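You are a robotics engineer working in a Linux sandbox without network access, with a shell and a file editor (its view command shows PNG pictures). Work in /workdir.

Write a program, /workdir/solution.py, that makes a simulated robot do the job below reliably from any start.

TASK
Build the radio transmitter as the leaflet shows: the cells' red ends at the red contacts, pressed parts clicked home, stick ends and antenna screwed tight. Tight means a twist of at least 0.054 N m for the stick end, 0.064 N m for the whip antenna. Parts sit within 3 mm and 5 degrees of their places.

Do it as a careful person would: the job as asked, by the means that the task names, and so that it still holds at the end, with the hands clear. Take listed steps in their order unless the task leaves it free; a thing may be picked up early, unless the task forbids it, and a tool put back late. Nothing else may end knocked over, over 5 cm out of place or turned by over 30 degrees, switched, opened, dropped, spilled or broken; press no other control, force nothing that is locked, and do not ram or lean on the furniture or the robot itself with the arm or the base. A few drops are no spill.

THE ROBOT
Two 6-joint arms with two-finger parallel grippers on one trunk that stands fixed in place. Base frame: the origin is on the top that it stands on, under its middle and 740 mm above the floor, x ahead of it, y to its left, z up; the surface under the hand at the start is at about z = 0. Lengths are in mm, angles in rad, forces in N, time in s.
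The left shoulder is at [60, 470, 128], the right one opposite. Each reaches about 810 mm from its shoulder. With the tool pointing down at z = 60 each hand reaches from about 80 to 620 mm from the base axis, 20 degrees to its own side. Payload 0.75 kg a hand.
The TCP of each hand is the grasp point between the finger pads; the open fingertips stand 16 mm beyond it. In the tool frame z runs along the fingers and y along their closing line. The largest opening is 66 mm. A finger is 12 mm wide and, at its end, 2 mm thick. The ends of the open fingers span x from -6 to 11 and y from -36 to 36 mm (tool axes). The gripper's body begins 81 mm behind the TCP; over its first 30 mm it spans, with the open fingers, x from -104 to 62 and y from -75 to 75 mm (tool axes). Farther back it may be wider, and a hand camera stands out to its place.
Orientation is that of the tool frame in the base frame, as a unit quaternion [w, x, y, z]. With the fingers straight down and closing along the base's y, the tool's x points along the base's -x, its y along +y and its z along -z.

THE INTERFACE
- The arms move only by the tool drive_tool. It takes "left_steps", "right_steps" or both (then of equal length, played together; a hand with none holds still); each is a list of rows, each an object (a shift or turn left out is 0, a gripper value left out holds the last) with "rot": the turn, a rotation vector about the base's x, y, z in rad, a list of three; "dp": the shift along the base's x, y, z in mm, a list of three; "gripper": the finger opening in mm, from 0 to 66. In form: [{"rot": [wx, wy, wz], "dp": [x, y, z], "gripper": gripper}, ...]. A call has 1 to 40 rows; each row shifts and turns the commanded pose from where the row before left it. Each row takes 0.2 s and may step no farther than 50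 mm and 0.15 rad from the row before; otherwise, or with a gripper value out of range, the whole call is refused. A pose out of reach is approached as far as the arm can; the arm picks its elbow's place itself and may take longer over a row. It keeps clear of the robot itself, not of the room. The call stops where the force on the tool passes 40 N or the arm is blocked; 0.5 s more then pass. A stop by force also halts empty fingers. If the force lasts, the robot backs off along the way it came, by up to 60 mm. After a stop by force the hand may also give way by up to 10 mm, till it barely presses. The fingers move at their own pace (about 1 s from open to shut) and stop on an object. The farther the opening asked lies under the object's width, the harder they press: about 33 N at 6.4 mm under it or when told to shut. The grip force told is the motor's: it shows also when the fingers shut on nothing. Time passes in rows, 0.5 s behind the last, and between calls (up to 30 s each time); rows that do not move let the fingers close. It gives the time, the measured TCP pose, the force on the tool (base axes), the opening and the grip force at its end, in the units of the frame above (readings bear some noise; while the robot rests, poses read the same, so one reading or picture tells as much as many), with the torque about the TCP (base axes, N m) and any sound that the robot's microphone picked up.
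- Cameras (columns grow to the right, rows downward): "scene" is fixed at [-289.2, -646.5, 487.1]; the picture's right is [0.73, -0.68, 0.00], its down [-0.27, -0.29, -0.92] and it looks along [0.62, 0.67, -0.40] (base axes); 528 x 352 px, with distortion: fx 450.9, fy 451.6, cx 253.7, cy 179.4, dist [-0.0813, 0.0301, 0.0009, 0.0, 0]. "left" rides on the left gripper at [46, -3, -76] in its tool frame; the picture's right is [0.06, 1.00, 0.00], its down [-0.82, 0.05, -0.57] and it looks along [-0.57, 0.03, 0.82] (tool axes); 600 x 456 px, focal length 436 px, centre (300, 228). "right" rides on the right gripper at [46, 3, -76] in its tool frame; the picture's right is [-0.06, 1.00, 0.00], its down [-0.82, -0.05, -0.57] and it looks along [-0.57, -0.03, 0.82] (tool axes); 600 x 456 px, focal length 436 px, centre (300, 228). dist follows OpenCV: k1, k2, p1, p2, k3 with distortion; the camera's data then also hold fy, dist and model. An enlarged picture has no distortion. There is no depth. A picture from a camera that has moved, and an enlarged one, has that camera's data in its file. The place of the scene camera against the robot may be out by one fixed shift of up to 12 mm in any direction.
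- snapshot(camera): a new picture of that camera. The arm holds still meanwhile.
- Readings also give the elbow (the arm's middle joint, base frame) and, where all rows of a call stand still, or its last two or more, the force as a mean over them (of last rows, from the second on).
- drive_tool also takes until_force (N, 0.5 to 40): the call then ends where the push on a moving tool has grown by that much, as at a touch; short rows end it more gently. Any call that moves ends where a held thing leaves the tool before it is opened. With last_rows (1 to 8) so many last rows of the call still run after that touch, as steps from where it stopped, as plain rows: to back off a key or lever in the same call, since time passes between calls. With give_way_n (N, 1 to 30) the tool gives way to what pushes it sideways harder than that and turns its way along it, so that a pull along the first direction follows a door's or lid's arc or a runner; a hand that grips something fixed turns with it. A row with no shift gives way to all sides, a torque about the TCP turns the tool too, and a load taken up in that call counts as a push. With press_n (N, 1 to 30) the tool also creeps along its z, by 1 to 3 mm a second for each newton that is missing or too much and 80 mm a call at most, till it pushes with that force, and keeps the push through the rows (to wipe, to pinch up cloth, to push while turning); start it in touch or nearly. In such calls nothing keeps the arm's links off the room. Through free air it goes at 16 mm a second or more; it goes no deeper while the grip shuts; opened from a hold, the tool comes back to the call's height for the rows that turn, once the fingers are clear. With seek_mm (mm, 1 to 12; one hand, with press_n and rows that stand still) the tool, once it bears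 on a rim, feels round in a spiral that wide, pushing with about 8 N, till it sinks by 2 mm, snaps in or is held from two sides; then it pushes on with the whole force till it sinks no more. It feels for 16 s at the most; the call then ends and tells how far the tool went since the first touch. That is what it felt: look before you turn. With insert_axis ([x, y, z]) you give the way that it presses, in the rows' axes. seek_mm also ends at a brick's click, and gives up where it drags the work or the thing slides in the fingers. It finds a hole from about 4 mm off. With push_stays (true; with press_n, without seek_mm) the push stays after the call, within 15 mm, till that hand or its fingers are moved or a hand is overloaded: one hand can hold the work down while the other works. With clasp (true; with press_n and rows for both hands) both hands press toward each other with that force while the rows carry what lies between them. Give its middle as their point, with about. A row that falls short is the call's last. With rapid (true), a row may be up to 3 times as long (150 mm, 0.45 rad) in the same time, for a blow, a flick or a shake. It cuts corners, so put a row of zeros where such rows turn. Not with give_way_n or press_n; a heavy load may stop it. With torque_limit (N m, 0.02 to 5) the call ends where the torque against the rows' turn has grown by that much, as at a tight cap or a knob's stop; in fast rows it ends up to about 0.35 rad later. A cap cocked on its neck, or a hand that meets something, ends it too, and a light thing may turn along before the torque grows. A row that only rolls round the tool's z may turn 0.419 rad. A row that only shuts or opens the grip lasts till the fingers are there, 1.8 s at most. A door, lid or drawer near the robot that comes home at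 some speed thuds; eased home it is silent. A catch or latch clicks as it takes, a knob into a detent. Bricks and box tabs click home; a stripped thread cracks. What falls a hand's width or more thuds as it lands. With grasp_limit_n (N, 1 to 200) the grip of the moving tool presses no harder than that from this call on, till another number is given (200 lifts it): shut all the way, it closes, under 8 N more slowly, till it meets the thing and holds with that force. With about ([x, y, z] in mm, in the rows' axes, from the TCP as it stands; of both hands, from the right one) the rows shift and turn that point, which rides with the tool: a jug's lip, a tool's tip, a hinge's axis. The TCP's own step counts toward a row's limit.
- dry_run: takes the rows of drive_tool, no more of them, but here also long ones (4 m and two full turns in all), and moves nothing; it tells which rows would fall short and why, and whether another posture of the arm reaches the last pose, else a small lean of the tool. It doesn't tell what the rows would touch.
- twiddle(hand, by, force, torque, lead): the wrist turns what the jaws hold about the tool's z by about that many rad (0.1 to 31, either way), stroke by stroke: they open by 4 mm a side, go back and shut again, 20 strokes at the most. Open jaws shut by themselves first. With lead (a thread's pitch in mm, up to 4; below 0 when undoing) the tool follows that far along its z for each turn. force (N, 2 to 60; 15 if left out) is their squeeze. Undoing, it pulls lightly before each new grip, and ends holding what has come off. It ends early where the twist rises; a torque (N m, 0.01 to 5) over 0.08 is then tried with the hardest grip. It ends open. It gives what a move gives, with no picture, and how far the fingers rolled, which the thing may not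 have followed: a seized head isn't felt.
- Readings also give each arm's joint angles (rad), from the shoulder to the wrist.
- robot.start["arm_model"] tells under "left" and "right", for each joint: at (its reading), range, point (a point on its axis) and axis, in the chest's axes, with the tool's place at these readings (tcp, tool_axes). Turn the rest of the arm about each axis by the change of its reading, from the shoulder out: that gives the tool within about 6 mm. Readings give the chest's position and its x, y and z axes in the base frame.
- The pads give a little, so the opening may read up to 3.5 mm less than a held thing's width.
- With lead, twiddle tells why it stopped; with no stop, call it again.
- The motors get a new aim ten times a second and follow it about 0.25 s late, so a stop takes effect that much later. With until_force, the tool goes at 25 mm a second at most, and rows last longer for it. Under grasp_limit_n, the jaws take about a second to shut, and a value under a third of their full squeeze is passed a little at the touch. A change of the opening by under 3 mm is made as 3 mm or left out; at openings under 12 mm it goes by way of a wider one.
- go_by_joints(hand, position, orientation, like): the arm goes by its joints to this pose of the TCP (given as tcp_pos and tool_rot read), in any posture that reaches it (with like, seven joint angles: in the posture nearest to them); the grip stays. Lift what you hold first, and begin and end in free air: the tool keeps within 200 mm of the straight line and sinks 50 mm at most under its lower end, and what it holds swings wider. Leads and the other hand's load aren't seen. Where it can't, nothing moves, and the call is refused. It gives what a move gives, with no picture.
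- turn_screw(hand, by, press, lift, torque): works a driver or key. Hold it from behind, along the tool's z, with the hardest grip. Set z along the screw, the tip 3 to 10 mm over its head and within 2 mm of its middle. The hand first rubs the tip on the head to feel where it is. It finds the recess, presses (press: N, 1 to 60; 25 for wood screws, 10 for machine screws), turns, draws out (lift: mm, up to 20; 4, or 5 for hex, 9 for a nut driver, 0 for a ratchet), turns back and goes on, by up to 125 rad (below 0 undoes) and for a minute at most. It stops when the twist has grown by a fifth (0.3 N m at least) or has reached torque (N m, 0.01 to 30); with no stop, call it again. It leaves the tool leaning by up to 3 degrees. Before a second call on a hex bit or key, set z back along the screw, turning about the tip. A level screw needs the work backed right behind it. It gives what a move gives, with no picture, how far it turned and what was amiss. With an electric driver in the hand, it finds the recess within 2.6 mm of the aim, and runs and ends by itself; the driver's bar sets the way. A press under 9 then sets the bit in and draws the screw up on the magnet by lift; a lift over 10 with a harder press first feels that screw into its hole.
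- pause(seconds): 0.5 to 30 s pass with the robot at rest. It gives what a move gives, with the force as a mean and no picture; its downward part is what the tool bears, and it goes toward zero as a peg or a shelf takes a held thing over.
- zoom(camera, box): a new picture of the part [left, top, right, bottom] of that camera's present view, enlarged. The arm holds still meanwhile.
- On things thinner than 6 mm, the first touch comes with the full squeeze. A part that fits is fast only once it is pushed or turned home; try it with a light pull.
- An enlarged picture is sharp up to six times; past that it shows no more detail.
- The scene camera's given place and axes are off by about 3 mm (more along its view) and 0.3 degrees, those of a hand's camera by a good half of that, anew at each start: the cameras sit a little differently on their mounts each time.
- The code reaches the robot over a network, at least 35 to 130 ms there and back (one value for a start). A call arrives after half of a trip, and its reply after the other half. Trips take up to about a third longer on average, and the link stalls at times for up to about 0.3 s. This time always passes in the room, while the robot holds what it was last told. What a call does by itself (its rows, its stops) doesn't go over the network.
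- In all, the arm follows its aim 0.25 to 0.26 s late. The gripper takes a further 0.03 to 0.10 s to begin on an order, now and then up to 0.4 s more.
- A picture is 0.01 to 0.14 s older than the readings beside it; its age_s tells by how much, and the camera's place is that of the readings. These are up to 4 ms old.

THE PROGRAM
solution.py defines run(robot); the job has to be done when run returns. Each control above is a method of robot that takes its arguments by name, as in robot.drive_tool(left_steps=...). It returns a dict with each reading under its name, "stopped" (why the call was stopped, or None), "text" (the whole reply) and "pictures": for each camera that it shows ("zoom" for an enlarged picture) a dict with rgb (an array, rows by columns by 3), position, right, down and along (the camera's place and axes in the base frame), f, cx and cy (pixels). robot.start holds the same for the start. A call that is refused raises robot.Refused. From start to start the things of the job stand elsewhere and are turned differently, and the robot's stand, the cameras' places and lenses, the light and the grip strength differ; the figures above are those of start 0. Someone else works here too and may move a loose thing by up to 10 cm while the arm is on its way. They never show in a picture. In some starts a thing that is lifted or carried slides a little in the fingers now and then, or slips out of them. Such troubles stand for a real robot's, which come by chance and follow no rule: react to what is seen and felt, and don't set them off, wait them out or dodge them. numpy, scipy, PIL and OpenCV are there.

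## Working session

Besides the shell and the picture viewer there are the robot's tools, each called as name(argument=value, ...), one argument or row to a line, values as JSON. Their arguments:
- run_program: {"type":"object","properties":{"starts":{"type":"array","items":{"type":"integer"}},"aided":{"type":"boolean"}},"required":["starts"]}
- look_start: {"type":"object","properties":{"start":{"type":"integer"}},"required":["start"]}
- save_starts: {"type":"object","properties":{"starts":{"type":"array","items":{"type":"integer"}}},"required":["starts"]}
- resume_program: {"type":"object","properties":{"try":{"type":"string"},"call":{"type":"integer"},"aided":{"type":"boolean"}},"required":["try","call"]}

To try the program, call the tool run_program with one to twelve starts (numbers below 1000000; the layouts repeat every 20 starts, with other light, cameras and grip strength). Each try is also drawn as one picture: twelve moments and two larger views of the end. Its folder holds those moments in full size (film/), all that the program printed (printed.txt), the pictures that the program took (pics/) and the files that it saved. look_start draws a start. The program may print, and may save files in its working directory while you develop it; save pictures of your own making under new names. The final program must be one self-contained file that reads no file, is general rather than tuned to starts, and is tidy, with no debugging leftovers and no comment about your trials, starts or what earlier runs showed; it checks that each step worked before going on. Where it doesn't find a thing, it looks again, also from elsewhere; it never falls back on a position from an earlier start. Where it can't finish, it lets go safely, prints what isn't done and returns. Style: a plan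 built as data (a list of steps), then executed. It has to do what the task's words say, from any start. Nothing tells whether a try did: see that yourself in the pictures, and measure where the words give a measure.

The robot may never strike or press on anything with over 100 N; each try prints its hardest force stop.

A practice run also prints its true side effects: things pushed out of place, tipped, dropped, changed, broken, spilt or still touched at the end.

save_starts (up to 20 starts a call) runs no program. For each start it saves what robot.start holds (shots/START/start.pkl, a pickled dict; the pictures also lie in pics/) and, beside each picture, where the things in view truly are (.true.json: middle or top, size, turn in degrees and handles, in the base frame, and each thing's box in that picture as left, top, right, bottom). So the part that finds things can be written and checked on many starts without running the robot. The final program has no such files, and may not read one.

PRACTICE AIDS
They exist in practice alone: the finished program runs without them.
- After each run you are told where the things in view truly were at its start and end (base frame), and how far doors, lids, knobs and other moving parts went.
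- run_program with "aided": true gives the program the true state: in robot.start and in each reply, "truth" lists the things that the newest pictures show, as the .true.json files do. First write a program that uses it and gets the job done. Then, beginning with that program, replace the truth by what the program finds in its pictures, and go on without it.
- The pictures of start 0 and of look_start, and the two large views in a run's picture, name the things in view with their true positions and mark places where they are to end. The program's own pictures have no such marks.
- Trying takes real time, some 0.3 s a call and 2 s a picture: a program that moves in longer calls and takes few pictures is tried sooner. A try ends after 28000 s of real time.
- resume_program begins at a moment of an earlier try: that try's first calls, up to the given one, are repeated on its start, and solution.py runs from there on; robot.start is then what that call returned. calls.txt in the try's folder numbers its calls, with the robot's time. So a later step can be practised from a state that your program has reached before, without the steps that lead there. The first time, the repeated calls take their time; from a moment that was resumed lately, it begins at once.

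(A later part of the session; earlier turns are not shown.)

```bash
cd /workdir/dev; cat fit.py shapes.py
```

```text
from geom import *

# ---------------------------------------------------------------- matching shapes to pictures

HUES = {"red": (1, -.6, -.4), "blue": (-.7, -.3, 1), "green": (-.6, 1, -.4), "yellow": (.55, .45, -1),
        "orange": (1, -.1, -.9)}


def blur(image, sigma):
    return cv2.GaussianBlur(np.float32(image), (0, 0), sigma)


def tone(paint, rgb):
    """How much colours look like a paint; only differences of it mean anything."""
    light = rgb.mean(-1) + 12
    if paint in HUES:
        return np.clip(rgb @ np.array(HUES[paint], np.float32) / light, -0.2, 1.0)
    return {"black": -0.6, "white": 0.6}.get(paint, 0.0) * np.log(light)


class Picture:
    def __init__(self, data):
        self.raw = data["rgb"].astype(np.float32)
        self.rgb = blur(self.raw, 0.8)
        self.f, self.middle = data["f"], np.array([data["cx"], data["cy"]])
        self.size = np.array(self.rgb.shape[1::-1])

    def project(self, points):
        """Pixels of points given in the camera's frame."""
        return self.f * points[..., :2] / np.maximum(points[..., 2:], 1.0) + self.middle

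    def rays(self, pixels):
        pixels = np.asarray(pixels, float)
        rays = np.concatenate([(pixels - self.middle) / self.f, np.ones(pixels.shape[:-1] + (1,))], -1)
        return rays / np.linalg.norm(rays, axis=-1, keepdims=True)

    def colours(self, pixels, layer=None):
        return cv2.remap(self.rgb if layer is None else layer, np.float32(pixels - 0.5), None, cv2.INTER_LINEAR,
                         borderMode=cv2.BORDER_REPLICATE)

    def creases(self):
        """1 where the picture has a sharp edge, else 0; soft shadows don't count."""
        light, scale = np.log(self.raw + 25), 0.55 + self.f / 1500
        ripple = blur(np.abs(blur(light, scale) - blur(light, 2 * scale)).max(-1), scale)
        return np.float32(ripple > 0.008 + 2.2 * np.median(ripple))


def first_hits(solids, at, rays):
    """Index and distance of the piece that each camera ray meets first (-1: none)."""
    eye = inv(at)[:3, 3]
    depths = np.array([s.span(eye, rays @ at[:3, :3])[0] for s in solids])
    return np.where(np.isfinite(depths.min(0)), depths.argmin(0), -1), depths.min(0)


def outline(solids, at, picture, blinds=(), spacing=7.0):
    """Visible outline points of a shape posed at `at` in the camera's frame.

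    Gives the points, their outward directions in the picture, and the paints inside and outside.
    blinds lists (solids, pose) of other things that may stand in the way.
    """
    eye = inv(at)[:3, 3]
    points, normals, owners = [], [], []
    for k, (a, b, beside, side) in ((k, e) for k, s in enumerate(solids) if s.paint != "blind" for e in s.edges(eye)):
        pa, pb = picture.project(apply(at, a)), picture.project(apply(at, b))
        length = np.minimum(np.linalg.norm(pb - pa, axis=1), 4000) + 1e-6
        ends = np.cumsum(length)
        along = np.arange(spacing / 2, length.sum(), spacing)
        e = np.searchsorted(ends, along)
        share = ((along - ends[e]) / length[e] + 1)[:, None]
        normal = (pb - pa)[e][:, ::-1] * (1, -1)
        normal /= np.linalg.norm(normal, axis=1, keepdims=True) + 1e-9
        outward = side * np.einsum("ij,ij->i", normal, pa[e] - picture.project(apply(at, beside)))
        points.append(a[e] + (b - a)[e] * share)
        normals.append(normal * np.sign(outward)[:, None])
        owners.append(np.full(len(e), k))
    points, normals, owners = map(np.concatenate, (points, normals, owners))
    seen = apply(at, points)
    pixels = picture.project(seen)
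    keep = (seen[:, 2] > 20) & np.all((pixels > 6) & (pixels < picture.size - 6), axis=1)
    points, normals, owners, pixels, seen = (v[keep] for v in (points, normals, owners, pixels, seen))
    far = np.linalg.norm(seen, axis=1)
    rays = picture.rays(pixels[None] + np.array([-0.3, 0.3, -2.0, 2.0])[:, None, None] * normals).reshape(-1, 3)
    hits = first_hits(solids, at, rays)[0].reshape(4, -1)
    paints = np.array([s.paint for s in solids] + ["none"])[hits]
    keep = (hits[0] == owners) & (paints[0] == paints[2]) & (paints[1] == paints[3])
    keep &= (paints[0] != paints[1]) & (paints[1] != "blind")
    for others, where in blinds:
        keep &= np.all(first_hits(others, where, rays[2 * len(far):])[1].reshape(2, -1) > far - 1, axis=0)
    return points[keep], normals[keep], paints[0][keep], paints[1][keep]


def match(picture, pixels, normals, inside, outside, reach):
    """The edge that suits each outline point best within reach: its distance in pixels and its strength."""
    step = max(1.0, reach / 24)
    count = int(reach / step) + 4
    along = np.arange(-count, count + 1) * step
    grid = pixels[:, None] + along[None, :, None] * normals[:, None]
    beside = normals[:, None, ::-1] * (1.2, -1.2)
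    colours = (picture.colours(grid) + picture.colours(grid + beside) + picture.colours(grid - beside)) / 3
    change = np.linalg.norm(colours[:, 2:] - colours[:, :-2], axis=2)
    before, here, after = change[:, :-2], change[:, 1:-1], change[:, 2:]
    strength = np.zeros_like(here)
    for paints in set(zip(inside, outside)):
        rows = (inside == paints[0]) & (outside == paints[1])
        near, far = (paint.split()[0] for paint in paints)
        tones = tone(near, colours[rows]) - tone(far, colours[rows])
        light = tone("white", colours[rows])
        either_way = 2 if near in (far, "steel") else 0.5 if far == "steel" else 0
        strength[rows] = tones[:, :-4] - tones[:, 4:] + either_way * np.abs(light[:, :-4] - light[:, 4:])
    strength = np.where((here >= before) & (here > after) & (here > 3), np.clip(strength, 0, 0.8), 0)
    best = (np.sqrt(strength) * np.exp(-(along[2:-2] / reach) ** 2)).argmax(1)
    pick = np.arange(len(best)), best
    bend = np.minimum(before[pick] + after[pick] - 2 * here[pick], -1e-6)
    fine = np.clip(0.5 * (before[pick] - after[pick]) / bend, -0.5, 0.5)
    return along[2:-2][best] + fine * step, strength[pick]


def spread(shift, turn):
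    """Weights that hold a pose to within shift (mm) and turn (degrees), each one number or three."""
    return np.diag(1 / np.r_[np.ones(3) * shift, np.radians(np.ones(3) * turn)] ** 2)


def loosen(weights, shift, turn):
    return np.linalg.inv(np.linalg.inv(weights) + np.linalg.inv(spread(shift, turn)))


def in_axes(weights, t):
    """The same weights, told in the axes that the pose t is given in."""
    axes = np.kron(np.eye(2), t[:3, :3])
    return axes @ weights @ axes.T


class Fit:
    """A shape's pose in the camera's frame, with how much of its outline the pictures bear out."""

    def __init__(self, at, share, count, weights):
        self.at, self.share, self.count, self.weights = at, share, count, weights


def fit_shape(solids, guess, pictures, doubt=4.0, prior=None, blinds=(), spacing=7.0):
    """Moves a shape from the guess till its outline lies on the pictures' edges.

    doubt: how far off the guess may be, in mm. prior: (pose, weights) in the camera's frame.
    """
    at = guess
    anchor, hold = prior or (guess, spread(15, 10))
    share, count, weights = 0.0, 0, hold
    for stage in range(12):
        distance = max(norm(apply(at, solids[0].centre)), 40)
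        reaches = [max(2.5, doubt * 0.55 ** stage * p.f / distance) for p in pictures]
        rows = []
        for picture, reach in zip(pictures, reaches):
            points, normals, inside, outside = outline(solids, at, picture, blinds, spacing * (1 if reach < 6 else 1.5))
            if len(points):
                pixels = picture.project(apply(at, points))
                shift, strength = match(picture, pixels, normals, inside, outside, reach)
                edge = (pixels + shift[:, None] * normals - picture.middle) / picture.f
                rows.append(np.c_[points, normals, edge, np.minimum(strength / 0.3, 1) * (strength > 0.04),
                                  np.tile([picture.f, reach], (len(points), 1))])
        if not rows or sum(map(len, rows)) < 8:
            return Fit(at, 0.0, 0, hold)
        rows = np.vstack(rows)
        points, normals, edge, trust, f, reach = rows[:, :3], rows[:, 3:5], rows[:, 5:7], *rows[:, 7:].T
        for scale in (1.0, 0.6, 0.4, 0.3):
            seen = apply(at, points)
            plane = seen[:, :2] / seen[:, 2:]
            miss = f * np.einsum("ij,ij->i", normals, edge - plane)
            slope = np.c_[normals, -np.einsum("ij,ij->i", normals, plane)] * (f / seen[:, 2])[:, None]
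            jacobian = np.c_[slope, np.cross(seen - at[:3, 3], slope)]
            weight = trust / (1 + (miss / (reach * scale)) ** 2) ** 2 / (0.8 * reach) ** 2
            weights = jacobian.T @ (jacobian * weight[:, None]) + hold
            at = nudge(at, np.linalg.solve(weights, jacobian.T @ (weight * miss) + hold @ offset(at, anchor)))
        good = (trust > 0.15) & (np.abs(miss) < 1.0 + f / 1500)
        share, count = float(good.mean()), int(good.sum())
        if max(reaches) <= 2.5:
            break
    return Fit(at, share, count, weights)
from geom import *

# ---------------------------------------------------------------- the kit's shapes, each about the middle of its foot


def case_floor():
    """What lies inside the open case."""
    solids = [slab((-82, 82), (-60, 60), (3, 6.5), "green"), slab((-10, 10), (25, 33), (6.5, 7), "blind")]
    solids += fence((0, 16), (14.5, 18.5), 2.6, (6.5, 11.5), (1.5, 2.5), "black")
    for side, paint in ((-1, "red"), (1, "blue")):
        solids += fence((50 * side, 20), (23.4, 23.4), 2.7, (6.5, 14.55), (1.5, 2.5), paint)
        for end, contact in ((1, "red"), (-1, "black")):
            solids.append(bar([(33.15, 6.5), (37.6, 6.5), (37.6, 25.5), (36.6, 25.5), (33.15, 23.8)], (-8, 8), contact,
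                              flat(42 * side, -38, 0, (1 - end) * math.pi / 2)))
            x = 42 * side + 22 * end
            solids.append(slab((x - 3, x + 3), (-47.25, -28.75), (6.5, 10.25), "grey"))
            solids += [bar([(9.25, 6.5), (12.5, 6.5), (12.5, 21.8), (11.5, 21.8), (9.25, 18.8)], (-3, 3), "grey",
                           flat(x, -38, 0, k * math.pi / 2)) for k in (-1, 1)]
    return solids


def case_shell():
    """The case's walls and the three posts that stand out of it."""
    solids = [bar([(near - 3, 3), (near, 3), (near, 30), (near - 3, 30)], (8 - half, half - 8), "black",
                  flat(0, 0, 0, k * math.pi / 2)) for k, (near, half) in enumerate([(88, 66), (66, 88)] * 2)]
    for side in (-1, 1):
        solids.append(slab(sorted((88 * side, 94 * side)), (-50, 42), (0, 28), "blind"))
        solids += [slab(sorted((80 * side, 88 * side)), sorted((58 * end, 66 * end)), (0, 30), "blind")
                   for end in (-1, 1)]
        solids += [lathe([(5.5, 6.5), (5.5, 30), (4, 35)], "blind", (74 * side, 54), 12),
                   lathe([(2.76, 30), (2.76, 41.8), (1.76, 42.8)], "steel", (74 * side, 54), 24)]
    return solids + [lathe([(6, 6.5), (6, 30)], "blind", (0, 54), 12), lathe([(4.77, 30), (4.77, 35.1)], "yellow", (0, 54), 24),
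                     lathe([(3.08, 35.1), (3.08, 41.9), (2.08, 42.9)], "yellow", (0, 54), 24)]


def gimbal_shape(paint):
    ring = lathe([(20.2, 20.8), (20.2, 29.6), (19, 30.8)], paint, sides=48,
                 holes=[lathe([(15.95, 20.8), (15.95, 30.8)], paint, sides=48)])
    return [slab((-22.9, 22.9), (-22.9, 22.9), (0, 20.8), "black", 0.6), ring,
            lathe([(13.5, 20.8), (13.5, 28.6), (9.5, 30.8), (4.5, 32.6)], "black"),
            lathe([(4.5, 28), (4.5, 35.6)], "black", sides=16),
            lathe([(2.05, 35.6), (2.05, 43.1), (0.85, 44.3)], "steel", sides=16),
            *(lathe([(1.9, 20), (1.9, 21.5)], "white", (x, y), 16) for x in (-19.2, 19.2) for y in (-19.2, 19.2))]


def plate_shape():
    holes = [lathe([(r, 0), (r, 3.1)], "white", at, 48 if r > 10 else 24)
             for r, at in ((20.9, (-50, 20)), (20.9, (50, 20)), (5.15, (-74, 54)), (5.15, (74, 54)), (5.55, (0, 54)))]
    return [slab((-88, 88), (-66, 66), (0, 3.1), "white", 7.1, holes), slab((-12, 12), (-9, 33), (3.1, 16.2), "white", 3),
            lathe([(6, 15), (6, 16.25)], "black", (0, 20)), *fence((0, -36), (29.5, 15.5), 2.6, (3.1, 6.85), (1.5, 2.5), "black")]


MODULE = [slab((-13.07, 13.07), (-17.05, 17.05), (3.3, 14.5), "orange", 0.5), slab((-14.05, 14.05), (-18, 18), (0, 3.3), "black"),
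          *(slab((x - 0.95, x + 0.95), (-15.05, 15.05), (14.5, 17.75), "orange") for x in range(-10, 11, 5))]
SCREEN = [slab((-29, 29), (-14.9, 14.9), (0, 11.5), "black", 0.3), slab((-25.15, 25.15), (-11.55, 11.55), (11, 11.9), "white")]
CELL = [solid.moved(pose(9 * Z, rot(Y * math.pi / 2))) for solid in (
    lathe([(8.1, -32.4), (8.87, -31.6), (8.87, 22.3)], "green", sides=40),
    lathe([(9, 22.3), (9, 31.4), (8.2, 32.2)], "red", sides=40),
    lathe([(4.1, 32.2), (4.1, 32.5)], "white", sides=24), lathe([(7.2, -32.5), (7.2, -31.4)], "white"))]
KNOB = [lathe([(8.5, 0), (8.5, 13.9)], "yellow", sides=48), lathe([(8.1, 13.9), (7.2, 15)], "yellow bevel", sides=48),
        lathe([(7.2, 14.9), (7.2, 15.02)], "yellow top", sides=48)]
STICK = [lathe([(6, 0), (6, 19)], "steel", sides=40), lathe([(5.65, 19), (5, 20)], "steel bevel", sides=40),
         lathe([(5, 19.9), (5, 20.02)], "steel top", sides=40)]
LYING_STICK = [lathe([(6, 0), (6, 19), (5, 20)], "steel", sides=40).moved(pose((10, 0, 6), rot(-Y * math.pi / 2)))]
ANTENNA = [lathe([(7.3, 0), (7.65, 0.6), (7.65, 13.25), (7.3, 13.85)], "yellow", sides=40),
           lathe([(5.87, 13.85), (4.65, 65.5), (3, 69)], "black")]
FINGER = Solid([(8.1, 0.3, 16), (-2.1, 0.3, 16), (8.1, 1.9, 16), (-2.1, 1.9, 16), (24, 0.3, -60), (-15, 0.3, -60),
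                (29, 25, -60), (-15, 25, -60)], "black")
FINGERS = [FINGER, Solid(FINGER.points * (1, -1, 1), "black")]
```

```bash
cd /workdir/dev; cat arm.py
```

```text
from kin import *
from fit import *
from shapes import *

# ---------------------------------------------------------------- moving and looking

SAG = np.array([0, -15, -8, 0, 0, 0]) * 1e-3  # a resting joint's command minus its angle
PLAY = np.array([2, 9, 5, 2, 2.5, 2.5]) * 1e-3  # how far friction lets the command run ahead of that
STIFFNESS = np.array([70, 265, 235, 30, 50, 10]) * 1e3  # N mm a radian
HAND_CORNERS = np.array([(x, y, z) for x in (-104, 62) for y in (-75, 75) for z in (-81, -130)]
                        + [(x, y, 16) for x in (-3, 9) for y in (-36, 36)], float)


class Trouble(Exception):
    """A step did not go as it should."""


def turn_of(quaternion):
    return Rotation.from_quat(np.roll(quaternion, -1)).as_matrix()


def camera_of(data):
    axes = np.array([data["right"], data["down"], data["along"]]).T
    return pose(data["position"], Rotation.from_matrix(axes).as_matrix())


def overreach(tool):
    """How far the hand stands out beyond the far edge of the work, where the leaflet leans."""
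    corners = apply(tool, HAND_CORNERS)
    return max(0.0, float((corners[:, 0] - 0.45 * corners[:, 2]).max()) - 395)


class Arm:
    """One arm with its camera. Poses are true ones: the readings put right by the calibration."""

    def __init__(self, robot, side):
        self.robot, self.side, self.sign = robot, side, 1 if side == "left" else -1
        self.bias, self.way = np.zeros(6), np.zeros(6)
        self.held, self.heard, self.sightings = None, [], []
        self.take(robot.start)
        self.read_mount = inv(forward(side, self.read)) @ camera_of(robot.start["pictures"][side])
        self.mount, self.lens = self.read_mount, Picture(robot.start["pictures"][side])

    def take(self, reply):
        side, sign = self.side, -self.sign
        q = np.array(reply[side + "_joint angles"])[[0, 1, 3, 4, 5, 6]] * (sign, 1, 1, sign, 1, sign)
        miss = np.r_[reply[side + "_tcp_pos"] - forward(side, q)[:3, 3], np.zeros(6)]
        self.read = q + np.linalg.lstsq(np.vstack([jacobian(side, q)[:3], 200 * np.eye(6)]), miss, rcond=None)[0]
        self.width, self.force = reply[side + "_width"], np.array(reply[side + "_contact_force"])
        self.reply = reply
        self.heard += [line[7:] for line in reply["text"].splitlines() if line.startswith("heard: ")]
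        [note("   SAID", side, l[:150]) for l in reply["text"].splitlines() if not l.startswith(("left_", "right_", "chest", "time", "stops so", "left joints", "right joints", "pict"))] if reply is not self.robot.start else 0  # dev
        return reply

    @property
    def tool(self):
        return forward(self.side, self.read + self.bias)

    @property
    def eye(self):
        return self.tool @ self.mount

    def margin(self, tool):
        """How far the joints are from their limits at a pose, in rad."""
        q = backward(self.side, tool) - self.bias
        return float(min((q - LIMITS[0]).min(), (LIMITS[1] - q).min()))

    def drive(self, rows, **options):
        reply = self.take(self.robot.drive_tool(**{self.side + "_steps": rows}, **options))
        if self.held and self.width < self.held.width * 0.6 - 1:
            name, self.held = self.held.kind.name, None
            raise Trouble("the %s slipped out of the fingers" % name)
        return reply

    def move(self, goal, pace=45.0, opening=None, **options):
        """One straight move, with each joint's sag and friction allowed for."""
        want = backward(self.side, goal) - self.bias

        def along(start, end, shares):
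            """Poses on the straight line, drawn toward the joints' own path as far as the reach asks for it."""
            a, b = forward(self.side, start)[:3, 3], forward(self.side, end)[:3, 3]
            for bow in (0, 0.5, 1):
                path = [forward(self.side, start + t * (end - start)) for t in shares]
                path = [pose(bow * p[:3, 3] + (1 - bow) * (a + t * (b - a)), p[:3, :3]) for t, p in zip(shares, path)]
                elbows = [backward(self.side, p)[2] for p in path]
                if min(elbows) > min(start[2], end[2], LIMITS[0, 2] + 0.1) - 0.02:
                    break
            return path

        arrival = want - backward(self.side, along(self.read, want, [0.8])[0])
        way = np.where(np.abs(want - self.read) > 6e-4, np.sign(arrival), self.way)
        start, end = self.read + SAG + PLAY * self.way, want + SAG + PLAY * way
        steps = np.array([offset(a, b) for a, b in pairwise(along(start, end, np.linspace(0, 1, 9)))])
        count = int(8 * max(np.linalg.norm(steps[:, :3], axis=1).max() / pace,
                            np.linalg.norm(steps[:, 3:], axis=1).max() / 0.135)) + 1
        rows = [{"dp": list(step[:3]), "rot": list(step[3:])}
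                for step in (offset(a, b) for a, b in pairwise(along(start, end, np.linspace(0, 1, count + 1))))]
        if opening is not None:
            rows[0]["gripper"] = float(opening)
        self.way = way
        rows.append({})
        for first in range(0, len(rows), 40):
            reply = self.drive(rows[first:first + 40], **options)
            if reply["stopped"]:
                break
        return reply

    def shift(self, step, turn=(0, 0, 0), pace=20.0, **options):
        """A plain shift of the command, for short ways."""
        before, rows = self.read, int(max(norm(step) / pace, norm(turn) / 0.1)) + 1
        reply = self.drive([{"dp": list(np.divide(step, rows)), "rot": list(np.divide(turn, rows))}] * rows + [{}], **options)
        self.way = np.where(np.abs(self.read - before) > 2e-3, np.sign(self.read - before), self.way)
        return reply

    def lowest(self, tool):
        """How far the hand, with what it holds, reaches below the TCP."""
        points = [HAND_CORNERS] + ([apply(self.held.in_hand, self.held.corners)] if self.held else [])
        return float(-(np.vstack(points) @ tool[2, :3]).min())

    def travel(self, goal, floor=85.0, opening=None):
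        """Goes to the goal: up, across with the hand above the floor height, and down."""
        here = self.tool
        if norm(offset(here, goal)[:2]) > 12 or norm(offset(here, goal)[3:]) > 0.15:
            ends = [pose(Z * max(0.0, floor + self.lowest(t) - t[2, 3])) @ t for t in (here, goal)]
            if ends[0][2, 3] > here[2, 3] + 5:
                self.move(ends[0], pace=25)
            if ends[1][2, 3] > goal[2, 3] + 5:
                self.move(ends[1], opening=opening)
        reply = self.move(goal, pace=30 if self.held else 45, opening=opening)
        note("travel short", self.side, reply["stopped"], offset(self.tool, goal)) if reply["stopped"] or "reach" in reply["text"] else None  # dev
        if reply["stopped"] or norm(offset(self.tool, goal)[:3]) > 25:
            raise Trouble("the %s hand was held up on its way" % self.side)

    def descend(self, goal, heights, turn=True):
        """Comes down onto the goal by way of these heights, put right at each. False if something is in the way."""
        rest = self.force
        for k, height in enumerate(heights):
            miss = offset(self.tool, pose(Z * height) @ goal)
            self.shift(miss[:3], miss[3:] * (turn and k == 0 and norm(miss[3:]) > 0.008))
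            note("   down", height, offset(pose(Z * height) @ goal, self.tool) * DEG, self.force)  # dev
            if self.reply["stopped"] or (self.force[2] - rest[2] > 9 and self.tool[2, 3] - goal[2, 3] > height + 2):
                return False
        return True

    def comfort(self, tool):
        """How well a pose suits the arm: joints off their limits, the hand away from the leaflet, a short way."""
        margin = self.margin(tool)
        roll = abs(backward(self.side, tool)[5] - self.read[5])
        return min(margin, 0.2) - (margin < 0) - 0.005 * overreach(tool) - 0.008 * roll

    def gaze(self, point, distance, azimuths=np.arange(12) * math.pi / 6, leans=(0.6, 0.45), spare=(0,)):
        """The most comfortable pose in which the camera looks at the point; lean 0.6 looks straight down.

        spare lists by how much the distance may grow where the arm has no room otherwise.
        """
        options = []
        for azimuth, lean, more in product(azimuths, leans, spare):
            turn = grip_turn(azimuth, lean)
            tool = pose(point - turn @ (self.mount[:3, 2] * (distance + more) + self.mount[:3, 3]), turn)
            options.append((self.comfort(tool) - 0.001 * more - 0.2 * abs(lean - leans[0]) - (overreach(tool) > 5), tool))
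        score, tool = max(options, key=lambda o: o[0])
        return tool if score > -0.5 else None

    def press(self, bottom, most):
        """Pushes straight down till something clicks, the force reads `most` or the TCP is down at `bottom`.

        Under the load the soft joints would let the tool drift and lean, so the command is led against that.
        The push is taken off again. Gives the TCP's height under the load.
        """
        slope, up = jacobian(self.side, self.read), np.eye(6)[2]
        give = slope @ (slope[2] / STIFFNESS)
        give /= give[2]
        lag = led = blocked = 0.0
        self.heard = []
        while lag < 45 and not self.heard and self.force[2] < most and self.tool[2, 3] > bottom:
            height, down = self.tool[2, 3], 1.5 + blocked
            step = -down * up - (give - up) * (lag + blocked * down - led)
            led = lag + blocked * down
            if self.drive([{"dp": list(step[:3]), "rot": list(step[3:])}, {}, {}])["stopped"]:
                return self.tool[2, 3]
            blocked = np.clip(1 - (height - self.tool[2, 3]) / down, 0, 1)
            lag = max(0.0, lag + down - (height - self.tool[2, 3]))
            note("   press", lag, self.tool[:3, 3], rotvec(swing(-Z, self.tool[:3, 2])) * 57.3, self.force, self.width)  # dev
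        height, step = self.tool[2, 3], lag * up + led * (give - up)
        self.shift(step[:3], step[3:], pace=4)
        return height

    def grip(self, opening):
        self.drive([{"gripper": float(opening)}, {}])

    def let_go(self, opening, lift=35.0):
        self.held = None
        self.grip(min(66, opening))
        self.shift(lift * Z, pace=10)

    def twiddle(self, angle, **options):
        self.held = None
        return self.take(self.robot.twiddle(hand=self.side, by=angle, **options))

    def picture(self, points=None):
        """A picture from the hand's camera, enlarged round the points if they are given."""
        if points is None:
            data = self.robot.snapshot(camera=self.side)["pictures"][self.side]
        else:
            size = self.lens.size
            pixels = np.clip(self.lens.project(apply(inv(self.eye), points)), 0, size)
            half = size / 2 * np.clip((np.ptp(pixels, axis=0) / size).max(), 0.25, 1.0)
            middle = np.clip((pixels.min(0) + pixels.max(0)) / 2, half, size - half)
            box = [int(round(v)) for v in (*(middle - half), *(middle + half))]
            data = self.robot.zoom(camera=self.side, box=box)["pictures"]["zoom"]
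        self.read = backward(self.side, camera_of(data) @ inv(self.read_mount))
        self.last = data  # dev
        return Picture(data)

    def blinds(self):
        """The fingers, and what they hold, in the camera's frame."""
        tool = inv(self.mount)
        out = [([finger], tool @ flat(0, sign * (self.width / 2 - 1.5), 1.5)) for finger, sign in zip(FINGERS, (1, -1))]
        return out + ([(self.held.solids, tool @ self.held.in_hand)] if self.held else [])

    def calibrate(self):
        """Finds the joints' bias and the camera's mount from the sightings of the case, which lies flat on the table.

        Sightings are kept in one list for each place where the case stood. Gives the last of those places.
        """
        doubt = np.r_[np.radians([1, 1, 1.2, 3, 3, 3]), [1.5] * 3, [0.005] * 3, 1.0, [1e3, 1e3, 10] * len(self.sightings)]
        values, columns = np.zeros(len(doubt)), range(13, len(doubt), 3)
        for k, ((read, found), *_) in zip(columns, self.sightings):
            case = forward(self.side, read + self.bias) @ self.mount @ found.at
            values[k:k + 3] = *case[:2, 3], heading(case[:3, 0])
        for stage in range(6):
            weights, pull = np.diag(doubt ** -2.0), -values * doubt ** -2.0 * (np.arange(len(doubt)) < 13)
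            for k, read, found in ((k, *sighting) for k, series in zip(columns, self.sightings) for sighting in series):
                tool, axes, points = chain(self.side, read + values[:6])
                eye = tool @ nudge(self.read_mount, values[6:12])
                case, own = eye @ found.at, tool[:3, :3].T
                slope = np.zeros((6, len(doubt)))
                slope[:, :6] = np.c_[np.cross(axes, case[:3, 3] - points), axes].T
                slope[:3, 6:9] = own.T
                slope[:, 9:12] = np.c_[np.cross(own, case[:3, 3] - eye[:3, 3]), own].T
                slope[[2, 0, 1, 5], [12, k, k + 1, k + 2]] = -1
                miss = offset(case, flat(*values[k:k + 2], values[12], values[k + 2]))
                trust = loosen(in_axes(found.weights, eye), 0.3, 0.12)
                trust /= 1 + max(0.0, miss @ trust @ miss / 20 - 1) * (stage > 2)
                weights += slope.T @ trust @ slope
                pull += slope.T @ trust @ miss
            values += np.linalg.solve(weights, pull)
        self.bias, self.mount = values[:6], nudge(self.read_mount, values[6:12])
        return flat(*values[-3:-1], values[12], values[-1])
```

```bash
cd /workdir/dev; cat find.py parts.py bench.py devtools.py
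```

```text
from arm import *

# ---------------------------------------------------------------- finding things


class View:
    """A hand camera's picture, with the place it was taken from and what stands in its way."""

    def __init__(self, arm, points=None):
        self.picture = arm.picture(points)
        self.arm, self.read, self.blinds = arm, arm.read, arm.blinds()
        self.data = arm.last  # dev
        VIEWS.append(self)  # dev

    @property
    def eye(self):
        return forward(self.arm.side, self.read + self.arm.bias) @ self.arm.mount

    def ground(self, height, pitch):
        """A grid on the table under what the picture shows at that height."""
        eye = self.eye
        drop = eye[2, 3] - height
        return ground_grid(eye[:3, 3] + eye[:3, 2] * drop / -eye[2, 2], 300 * drop / self.picture.f, pitch, 3)

    def colours(self, points, layer=None):
        """The colours at points in the room, and whether those are in sight."""
        seen = apply(inv(self.eye), points)
        pixels = self.picture.project(seen)
        clear = np.all((pixels > 1) & (pixels < self.picture.size - 1), axis=-1) & (seen[..., 2] > 20)
        rays = self.picture.rays(pixels[clear])
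        free = np.ones(len(rays), bool)
        for solids, at in self.blinds:
            free &= first_hits(solids, at, rays)[0] < 0
        clear[clear] = free
        return self.picture.colours(pixels, layer), clear

    def fit(self, solids, guess, doubt, hold, spacing=7.0, blinds=()):
        """Fits a shape that the weights `hold` (room axes) tie to the guess."""
        back = inv(self.eye)
        found = fit_shape(solids, back @ guess, [self.picture], doubt, (back @ guess, in_axes(hold, back)),
                          self.blinds + [(others, back @ at) for others, at in blinds], spacing)
        found.place, found.hold = self.eye @ found.at, loosen(in_axes(found.weights, self.eye), 0.4, 0.2)
        return found


def ground_grid(centre, half, pitch, z):
    x, y = np.meshgrid(*(c + pitch * np.arange(-int(half / pitch), int(half / pitch) + 1) for c in centre[:2]))
    return np.dstack([x, y, np.full_like(x, z)])


def stencil(solids, rest):
    """A resting shape seen from above, a pixel to the mm: each paint's mask and height, and the shape's surround."""
    corners = apply(rest, np.vstack([s.points for s in solids]))
    grid = ground_grid((0, 0), np.linalg.norm(corners[:, :2], axis=1).max() + 8, 1.0, 0.0)
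    rays = grid.reshape(-1, 3) - 5000 * Z
    hits, depths = first_hits(solids, pose(-5000 * Z) @ rest, rays / np.linalg.norm(rays, axis=1, keepdims=True))
    paints = np.array([s.paint.split()[0] for s in solids] + ["none"])[hits].reshape(grid.shape[:2])
    window = cv2.dilate(np.uint8(paints != "none"), cv2.getStructuringElement(cv2.MORPH_ELLIPSE, (13, 13))) > 0
    masks = {p: paints == p for p in np.unique(paints) if p not in ("none", "blind", "grey")}
    masks = {p: m for p, m in masks.items() if m.sum() > 0.025 * window.sum()}
    return masks, {p: 5000 - float(np.median(depths[m.ravel()])) for p, m in masks.items()}, window


def spots(views, solids, rest, period, count=4):
    """Where a shape lying as `rest` may be in the views: (score, pose), the best first.

    period: the turn after which the shape looks the same, 0 if it is round.
    """
    masks, heights, window = stencil(solids, rest)
    pitch = 3.0 if len(window) > 150 else 1.5
    middle, size = (len(window) - 1) / 2, int(len(window) / pitch) // 2 * 2 + 1
    yaws = np.arange(0, period - 0.01, math.radians(10 if len(window) > 55 else 22.5)) if period else [0.0]
    shares = {p: m.sum() ** 0.5 / sum(other.sum() ** 0.5 for other in masks.values()) for p, m in masks.items()}
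    stamps = {}
    for paint, mask in masks.items():
        rim = blur(mask, 1.0) - blur(mask, 2 * pitch)
        stamps[paint] = blur(mask / mask.sum() - (window & ~mask) / (window & ~mask).sum(), 1.0), rim / np.abs(rim).sum()
    kernels = []
    for yaw in yaws:
        turn = pitch * rot(-Z * yaw)[:2, :2]
        warp = np.c_[turn, middle - turn @ [size // 2, size // 2]]
        kernels.append({p: [cv2.warpAffine(s, warp, (size, size), flags=cv2.WARP_INVERSE_MAP | cv2.INTER_LINEAR) * pitch ** 2
                            for s in pair] for p, pair in stamps.items()})
    found = []
    for view in views:
        eye = view.eye
        grid = view.ground(min(heights.values()), pitch)
        clear = view.colours(grid + min(heights.values()) * Z)[1]
        if clear.sum() < 100:
            continue
        scores = np.zeros((len(yaws),) + clear.shape)
        for paint, height in heights.items():
            layer = np.float32(tone(paint, view.picture.rgb))
            tones = view.picture.colours(view.picture.project(apply(inv(eye), grid + height * Z)), layer)
            tones = np.float32(np.where(clear, tones, np.median(tones[clear])))
            rims = np.tanh((tones - blur(tones, 2.0)) / 0.04) * clear
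            for score, kernel in zip(scores, kernels):
                area, rim = kernel[paint]
                score += shares[paint] * (np.tanh(cv2.filter2D(tones, -1, area) / 0.3) + cv2.filter2D(rims, -1, rim)) / 2
        found += peaks(scores * clear, grid, yaws, rest)
    return best_apart(found, count)


def peaks(scores, grid, yaws, rest):
    best = scores.max(0)
    return [(float(best[row, column]), flat(*grid[row, column], yaws[scores[:, row, column].argmax()]) @ rest)
            for row, column in np.argwhere((best >= cv2.dilate(best, np.ones((11, 11)))) & (best > 0.08))]


def best_apart(found, count):
    kept = []
    for spot in sorted(found, key=lambda s: -s[0]):
        if len(kept) < count and all(norm(spot[1][:2, 3] - other[1][:2, 3]) > 12 for other in kept):
            kept.append(spot)
    return kept


def knurled_spots(views, lying, count=4):
    """Where a stick end may be. Steel has no colour, so it goes by the run of the edges: stripes, or a ring."""
    points = ground_grid((0, 0), 18, 1.0, 0.0)[..., :2] @ (1, 1j)
    yaws, stamps = np.arange(12 if lying else 1) * math.pi / 12, []
    for yaw in yaws:
        along, across = np.abs((points / np.exp(1j * yaw)).real), np.abs((points / np.exp(1j * yaw)).imag)
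        if lying:
            zones = (-0.6, (along < 9) & (across < 5.5)), (0.4, np.exp(-(along - 10) ** 2) * (across < 5)), \
                (0.3, (along > 12) & (across < 6))
        else:
            zones = (1.1, np.exp(-2 * (np.abs(points) - 5.6) ** 2)),
        turn = np.exp(2j * (yaw if lying else np.angle(points)))
        stamps.append(turn * sum(weight * zone / zone.sum() for weight, zone in zones))
    found, height = [], 6 if lying else 20
    for view in views:
        light = blur(np.log(view.picture.raw.mean(-1) + 12), 0.3 + 0.25 * view.picture.f / view.eye[2, 3])
        fine = view.ground(height, 0.5)
        light = view.picture.colours(view.picture.project(apply(inv(view.eye), fine + height * Z)), light)
        slope = np.gradient(light, axis=1) + 1j * np.gradient(light, axis=0)
        run = slope ** 2 / (np.abs(slope) ** 2 + (0.012 + 3 * np.median(np.abs(slope))) ** 2)
        clear = view.colours(fine[::2, ::2] + height * Z)[1]
        run = [blur(part, 0.8)[::2, ::2] * clear for part in (run.real, run.imag)]
        scores = np.array([cv2.filter2D(run[0], -1, s.real) + cv2.filter2D(run[1], -1, s.imag) for s in stamps])
        found += peaks(scores * clear, fine[::2, ::2], yaws, np.eye(4))
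    return best_apart(found, count)
from arm import *

# ---------------------------------------------------------------- the kit's parts


class Kind:
    """A sort of part.

    side: the arm on whose side it is laid out. period: the turn after which it is the same again (0: round).
    grips: (the point between the fingertips, the width there, the azimuths that the hand may have).
    entry: how far above its place it meets its seat. rest: how it lies on a flat top.
    """

    def __init__(self, name, solids, side, period, grips, entry, leans=(0, 0.25, -0.25), rest=np.eye(4), twist=0.0,
                 axle=0.0):
        self.name, self.solids, self.side, self.period, self.grips = name, solids, side, period, grips
        self.entry, self.leans, self.rest, self.twist, self.axle = entry, leans, rest, twist, axle
        self.points = cloud(solids)
        low, high = self.points.min(0), self.points.max(0)
        self.corners = np.array([(x, y, z) for x in (low[0], high[0]) for y in (low[1], high[1]) for z in (low[2], high[2])])
        self.radius = float(np.linalg.norm(self.points[:, :2], axis=1).max())

    def grasps(self):
        """The TCP's poses in the part's frame, each with the width that the fingers meet."""
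        pad = np.array([1.0 if self.twist else 3.0, 0, 16])
        for point, width, azimuths in self.grips:
            for turn in (grip_turn(azimuth, lean) for azimuth in azimuths for lean in self.leans):
                yield pose(point - turn @ pad, turn), width

    def box(self, place, border):
        """Points that frame the part at a place, with a border round it."""
        return np.vstack([apply(place, self.corners) + (x, y, 0) for x in (-border, border) for y in (-border, border)])

    def level(self, place):
        """The same place for a part that rolls on its axle, with its z as upright as can be."""
        if not self.axle:
            return place
        x = place[:3, 0]
        y = unit(np.cross(Z, x))
        return pose(apply(place, self.axle * Z) - self.axle * np.cross(x, y), np.c_[x, y, np.cross(x, y)])

    def turns(self):
        return [flat(0, 0, 0, yaw) for yaw in np.arange(0, 6.28, self.period or math.pi / 8)]


class Part:
    """A part that has been found: its place in the room, and its pose in the hand while it is held."""

    def __init__(self, kind, place, hold):
        self.kind, self.solids, self.corners = kind, kind.solids, kind.corners
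        self.place, self.hold, self.in_hand = place, hold, None


ALONG, ACROSS, ROUND = (0, math.pi), (math.pi / 2, -math.pi / 2), np.arange(16) * math.pi / 8
CASE_FLOOR, CASE_SHELL = case_floor(), case_shell()
CASE = Kind("case", CASE_FLOOR + CASE_SHELL, None, 2 * math.pi,
            [((0, -64.5, 19), 3, ALONG), ((-28, 64.5, 19), 3, ALONG), ((28, 64.5, 19), 3, ALONG)], 0)
CELL = Kind("cell", CELL, "right", 2 * math.pi, [((x, 0, 4), 17.7, ALONG) for x in range(-27, 28, 3)], 16, axle=9)
MODULE = Kind("radio module", MODULE, "left", math.pi, [((0, y, 7.5), 26.1, ACROSS) for y in (-9, 0, 9)]
              + [((x, 0, 9.5), 34.1, ALONG) for x in (-6, 0, 6)], 5)
RED, BLUE = (Kind(paint + " gimbal", gimbal_shape(paint), "right", math.pi / 2, [((0, 0, 11), 45.8, ALONG + ACROSS)], 8)
             for paint in ("red", "blue"))
PLATE = Kind("face plate", plate_shape(), "left", 2 * math.pi, [((0, 3, 6), 24, ACROSS)], 8, rest=pose(8 * Z))
SCREEN = Kind("screen", SCREEN, "left", math.pi, [((x, 0, 5.5), 29.8, ALONG) for x in range(-21, 22, 7)]
              + [((0, 0, 5.5), 58, ACROSS)], 4)
KNOB = Kind("trim knob", KNOB, "right", 0, [((0, 0, 4), 17, ROUND)], 9)
STICK = Kind("stick end", STICK, "right", 0, [((0, 0, 7), 12, ROUND)], 9, (0,), twist=0.054)
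LYING_STICK = Kind("stick end", LYING_STICK, "right", math.pi, [((x, 0, 3), 12, ALONG) for x in (-5, 0, 5)]
                   + [((0, 0, 3), 20, ACROSS)], 0, axle=6)
ANTENNA = Kind("whip antenna", ANTENNA, "right", 0, [((0, 0, 3.5), 15.3, ROUND)], 8, (0,), twist=0.064)
from find import *
from parts import *

# ---------------------------------------------------------------- knowing the bench

CASE_BOX = [slab((-96, 96), (-68, 68), (0, 36), "blind"), slab((-85, 85), (10, 64), (36, 64), "blind")]
TABLE = ground_grid((300, 0), 540, 3.0, 8.0)[:, 100:-100]


class Bench:
    """The two arms and what is known of the case and of the table round it."""

    def __init__(self, robot):
        self.arms = self.left, self.right = Arm(robot, "left"), Arm(robot, "right")
        self.case, self.solids, self.points = None, CASE.solids, CASE.points
        self.views, self.busy = [], None

    def use(self, arm):
        """Clears the other arm out of the way, and lets this one see for itself where the case is."""
        if self.busy is not arm:
            self.park(self.left if arm is self.right else self.right)
            if arm.sightings:
                self.find_case(arm)
            self.busy = arm
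        return arm

    def park(self, arm):
        arm.travel(pose((260, 440 * arm.sign, 200), grip_turn(math.pi)), floor=125)

    def find_case(self, arm):
        """Looks down from high up, at one place after another, till it sees the case."""
        places = [(290, 20), (250, -40), (250, 90), (370, 60), (370, -50), (180, 20), (290, -170), (290, 200)]
        hold = spread((15, 15, 3), (1, 1, 5)) if arm.sightings else spread(15, 5)
        for x, y in ([self.case[:2, 3]] if self.case is not None else []) + places:
            for height in (300, 280, 230):
                goal = arm.gaze(np.array([x, y, 10.0]), height, leans=(0.6, 0.45, 0.3))
                if goal is None:
                    break
                arm.travel(goal, opening=None if arm.held else 66)
                view = View(arm)
                candidates = spots([view], self.solids, np.eye(4), 2 * math.pi, 2)
                for score, at in candidates:
                    found = max((view.fit(self.solids, raised(at, dz), 8, hold, 10) for dz in ((-3,) if arm.sightings else (-3, -15, 9))),
                                key=lambda f: f.share)
                    note("case?", arm.side, score, found.share, found.count, found.place[:3, 3], heading(found.place[:3, 0]) * 57.3)  # dev
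                    if found.share > 0.5 and found.count > 100:
                        self.case = flat(*found.place[:3, 3], heading(found.place[:3, 0]))
                        return view, found
                if not candidates or candidates[0][0] < 0.12:
                    break
                x, y = candidates[0][1][:2, 3]
        raise Trouble("the case is not to be seen")

    def study_case(self, arm, angles):
        """Calibrates the arm on the case, seen with the wrist at the given rolls and leans."""
        self.use(arm)
        lost = True
        for roll, lean in angles:
            if lost:
                view, found = self.find_case(arm)
                arm.sightings.append([(view.read, found)])
                self.case = arm.calibrate()
            azimuth = heading(SHOULDER[arm.side] - self.case[:3, 3]) + roll
            goal = arm.gaze(self.case[:3, 3] + 10 * Z, 200, azimuth + np.linspace(-0.45, 0.45, 7), (lean,))
            lost = False
            if goal is not None:
                arm.travel(goal)
                view = View(arm)
                found = view.fit(self.solids, self.case, 5, spread(15, 5))
                note("study", arm.side, roll, lean, found.share, found.count, offset(self.case, found.place) * DEG)  # dev
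                lost = found.share < 0.5 or found.count < 80
                if not lost:
                    arm.sightings[-1].append((view.read, found))
                    self.case = arm.calibrate()
        if lost:
            self.find_case(arm)

    def survey(self, arm):
        """Pictures of the arm's side of the table from above, the case left out."""
        self.use(arm)
        self.views = [v for v in self.views if v.arm is not arm]
        for x, y in (200, 90), (370, 90), (380, 230), (200, 230), (230, 370), (390, 370):
            goal = arm.gaze(np.array([x, arm.sign * y, 0.0]), 280, leans=(0.6, 0.45, 0.3))
            if goal is None:
                continue
            arm.travel(goal, opening=66)
            view = View(arm)
            view.blinds.append((CASE_BOX, inv(view.eye) @ self.case))
            view.case = self.case
            self.views.append(view)

    def open_space(self):
        """For each point of TABLE, how far it is from anything but the case."""
        seen, taken = np.zeros((2,) + TABLE.shape[:2], bool)
        for view in self.views:
            creases, clear = view.colours(TABLE, view.picture.creases())
            seen |= clear | (np.abs(apply(inv(view.case), TABLE)[..., :2]) < (125, 100)).all(-1)
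            taken |= (cv2.erode(np.uint8(clear), np.ones((5, 5))) > 0) & (creases > 0.5)
        seen = cv2.morphologyEx(np.uint8(seen), cv2.MORPH_CLOSE, np.ones((15, 15))) > 0
        return 3 * cv2.distanceTransform(np.uint8(seen & ~taken), cv2.DIST_L2, 5)
def save_overlay(view, solids, found, tag, n=[0]):  # dev
    if not LOG: return  # dev
    pic = view.picture; im = view.data["rgb"].copy(); n[0] += 1  # dev
    P, N, a, b = outline(solids, found.at, pic, view.blinds, 5)  # dev
    if len(P):  # dev
        px = pic.project(apply(found.at, P)); sh, st = match(pic, px, N, a, b, 2.5)  # dev
        for p, s, t in zip(px, sh, st): cv2.circle(im, (int(p[0]), int(p[1])), 1, (0, 255, 255) if (t > 0.05 and abs(s) < 1.0 + pic.f / 1500) else (255, 0, 255), -1)  # dev
    cv2.imwrite("o%03d_%s.jpg" % (n[0], tag), im[..., ::-1]); note("      pic", n[0])  # dev
class Counted:  # dev
    def __init__(s, robot): s.r, s.n, s.start, s.Refused, s.last = robot, 0, robot.start, robot.Refused, robot.start  # dev
    def __getattr__(s, name):  # dev
        def call(**k):  # dev
            s.n += 1; s.last = getattr(s.r, name)(**k); return s.last  # dev
        return call  # dev
def dump_state(b, tag, **more):  # dev
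    if not LOG: return  # dev
    import io  # dev
    names = {id(v): k for k, v in globals().items() if isinstance(v, Kind)}; names[id(b.left.robot)] = "ROBOT"  # dev
    class P(pickle.Pickler):  # dev
        def persistent_id(s, o): return names.get(id(o)) or ("class " + o.__name__ if isinstance(o, type) and o.__name__ in globals() and o.__module__ == Kind.__module__ else None)  # dev
        def reducer_override(s, o):  # dev
            if type(o).__module__ == Kind.__module__ and not callable(o): return object.__new__, (type(o),), {k: v for k, v in o.__dict__.items() if k not in ("reply", "last", "data")}  # dev
            return NotImplemented  # dev
    keep = [(v, v.picture) for v in b.views]  # dev
    for v in b.views: v.picture = dict(rgb=np.uint8(v.picture.raw), f=v.picture.f, cx=v.picture.middle[0], cy=v.picture.middle[1])  # dev
    with open("state_%s.pkl" % tag, "wb") as f: P(f).dump((b, more))  # dev
    for v, p in keep: v.picture = p  # dev
    note("STATE", tag, "call", b.left.robot.n)  # dev
def load_state(robot, path):  # dev
    class U(pickle.Unpickler):  # dev
        def persistent_load(s, k): return robot if k == "ROBOT" else globals()[k.split()[-1]]  # dev
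    b, more = U(open(path, "rb")).load()  # dev
    for v in b.views: v.data = v.picture; v.picture = Picture(v.picture)  # dev
    for a in b.arms: a.reply = robot.start  # dev
    return b, more  # dev
```

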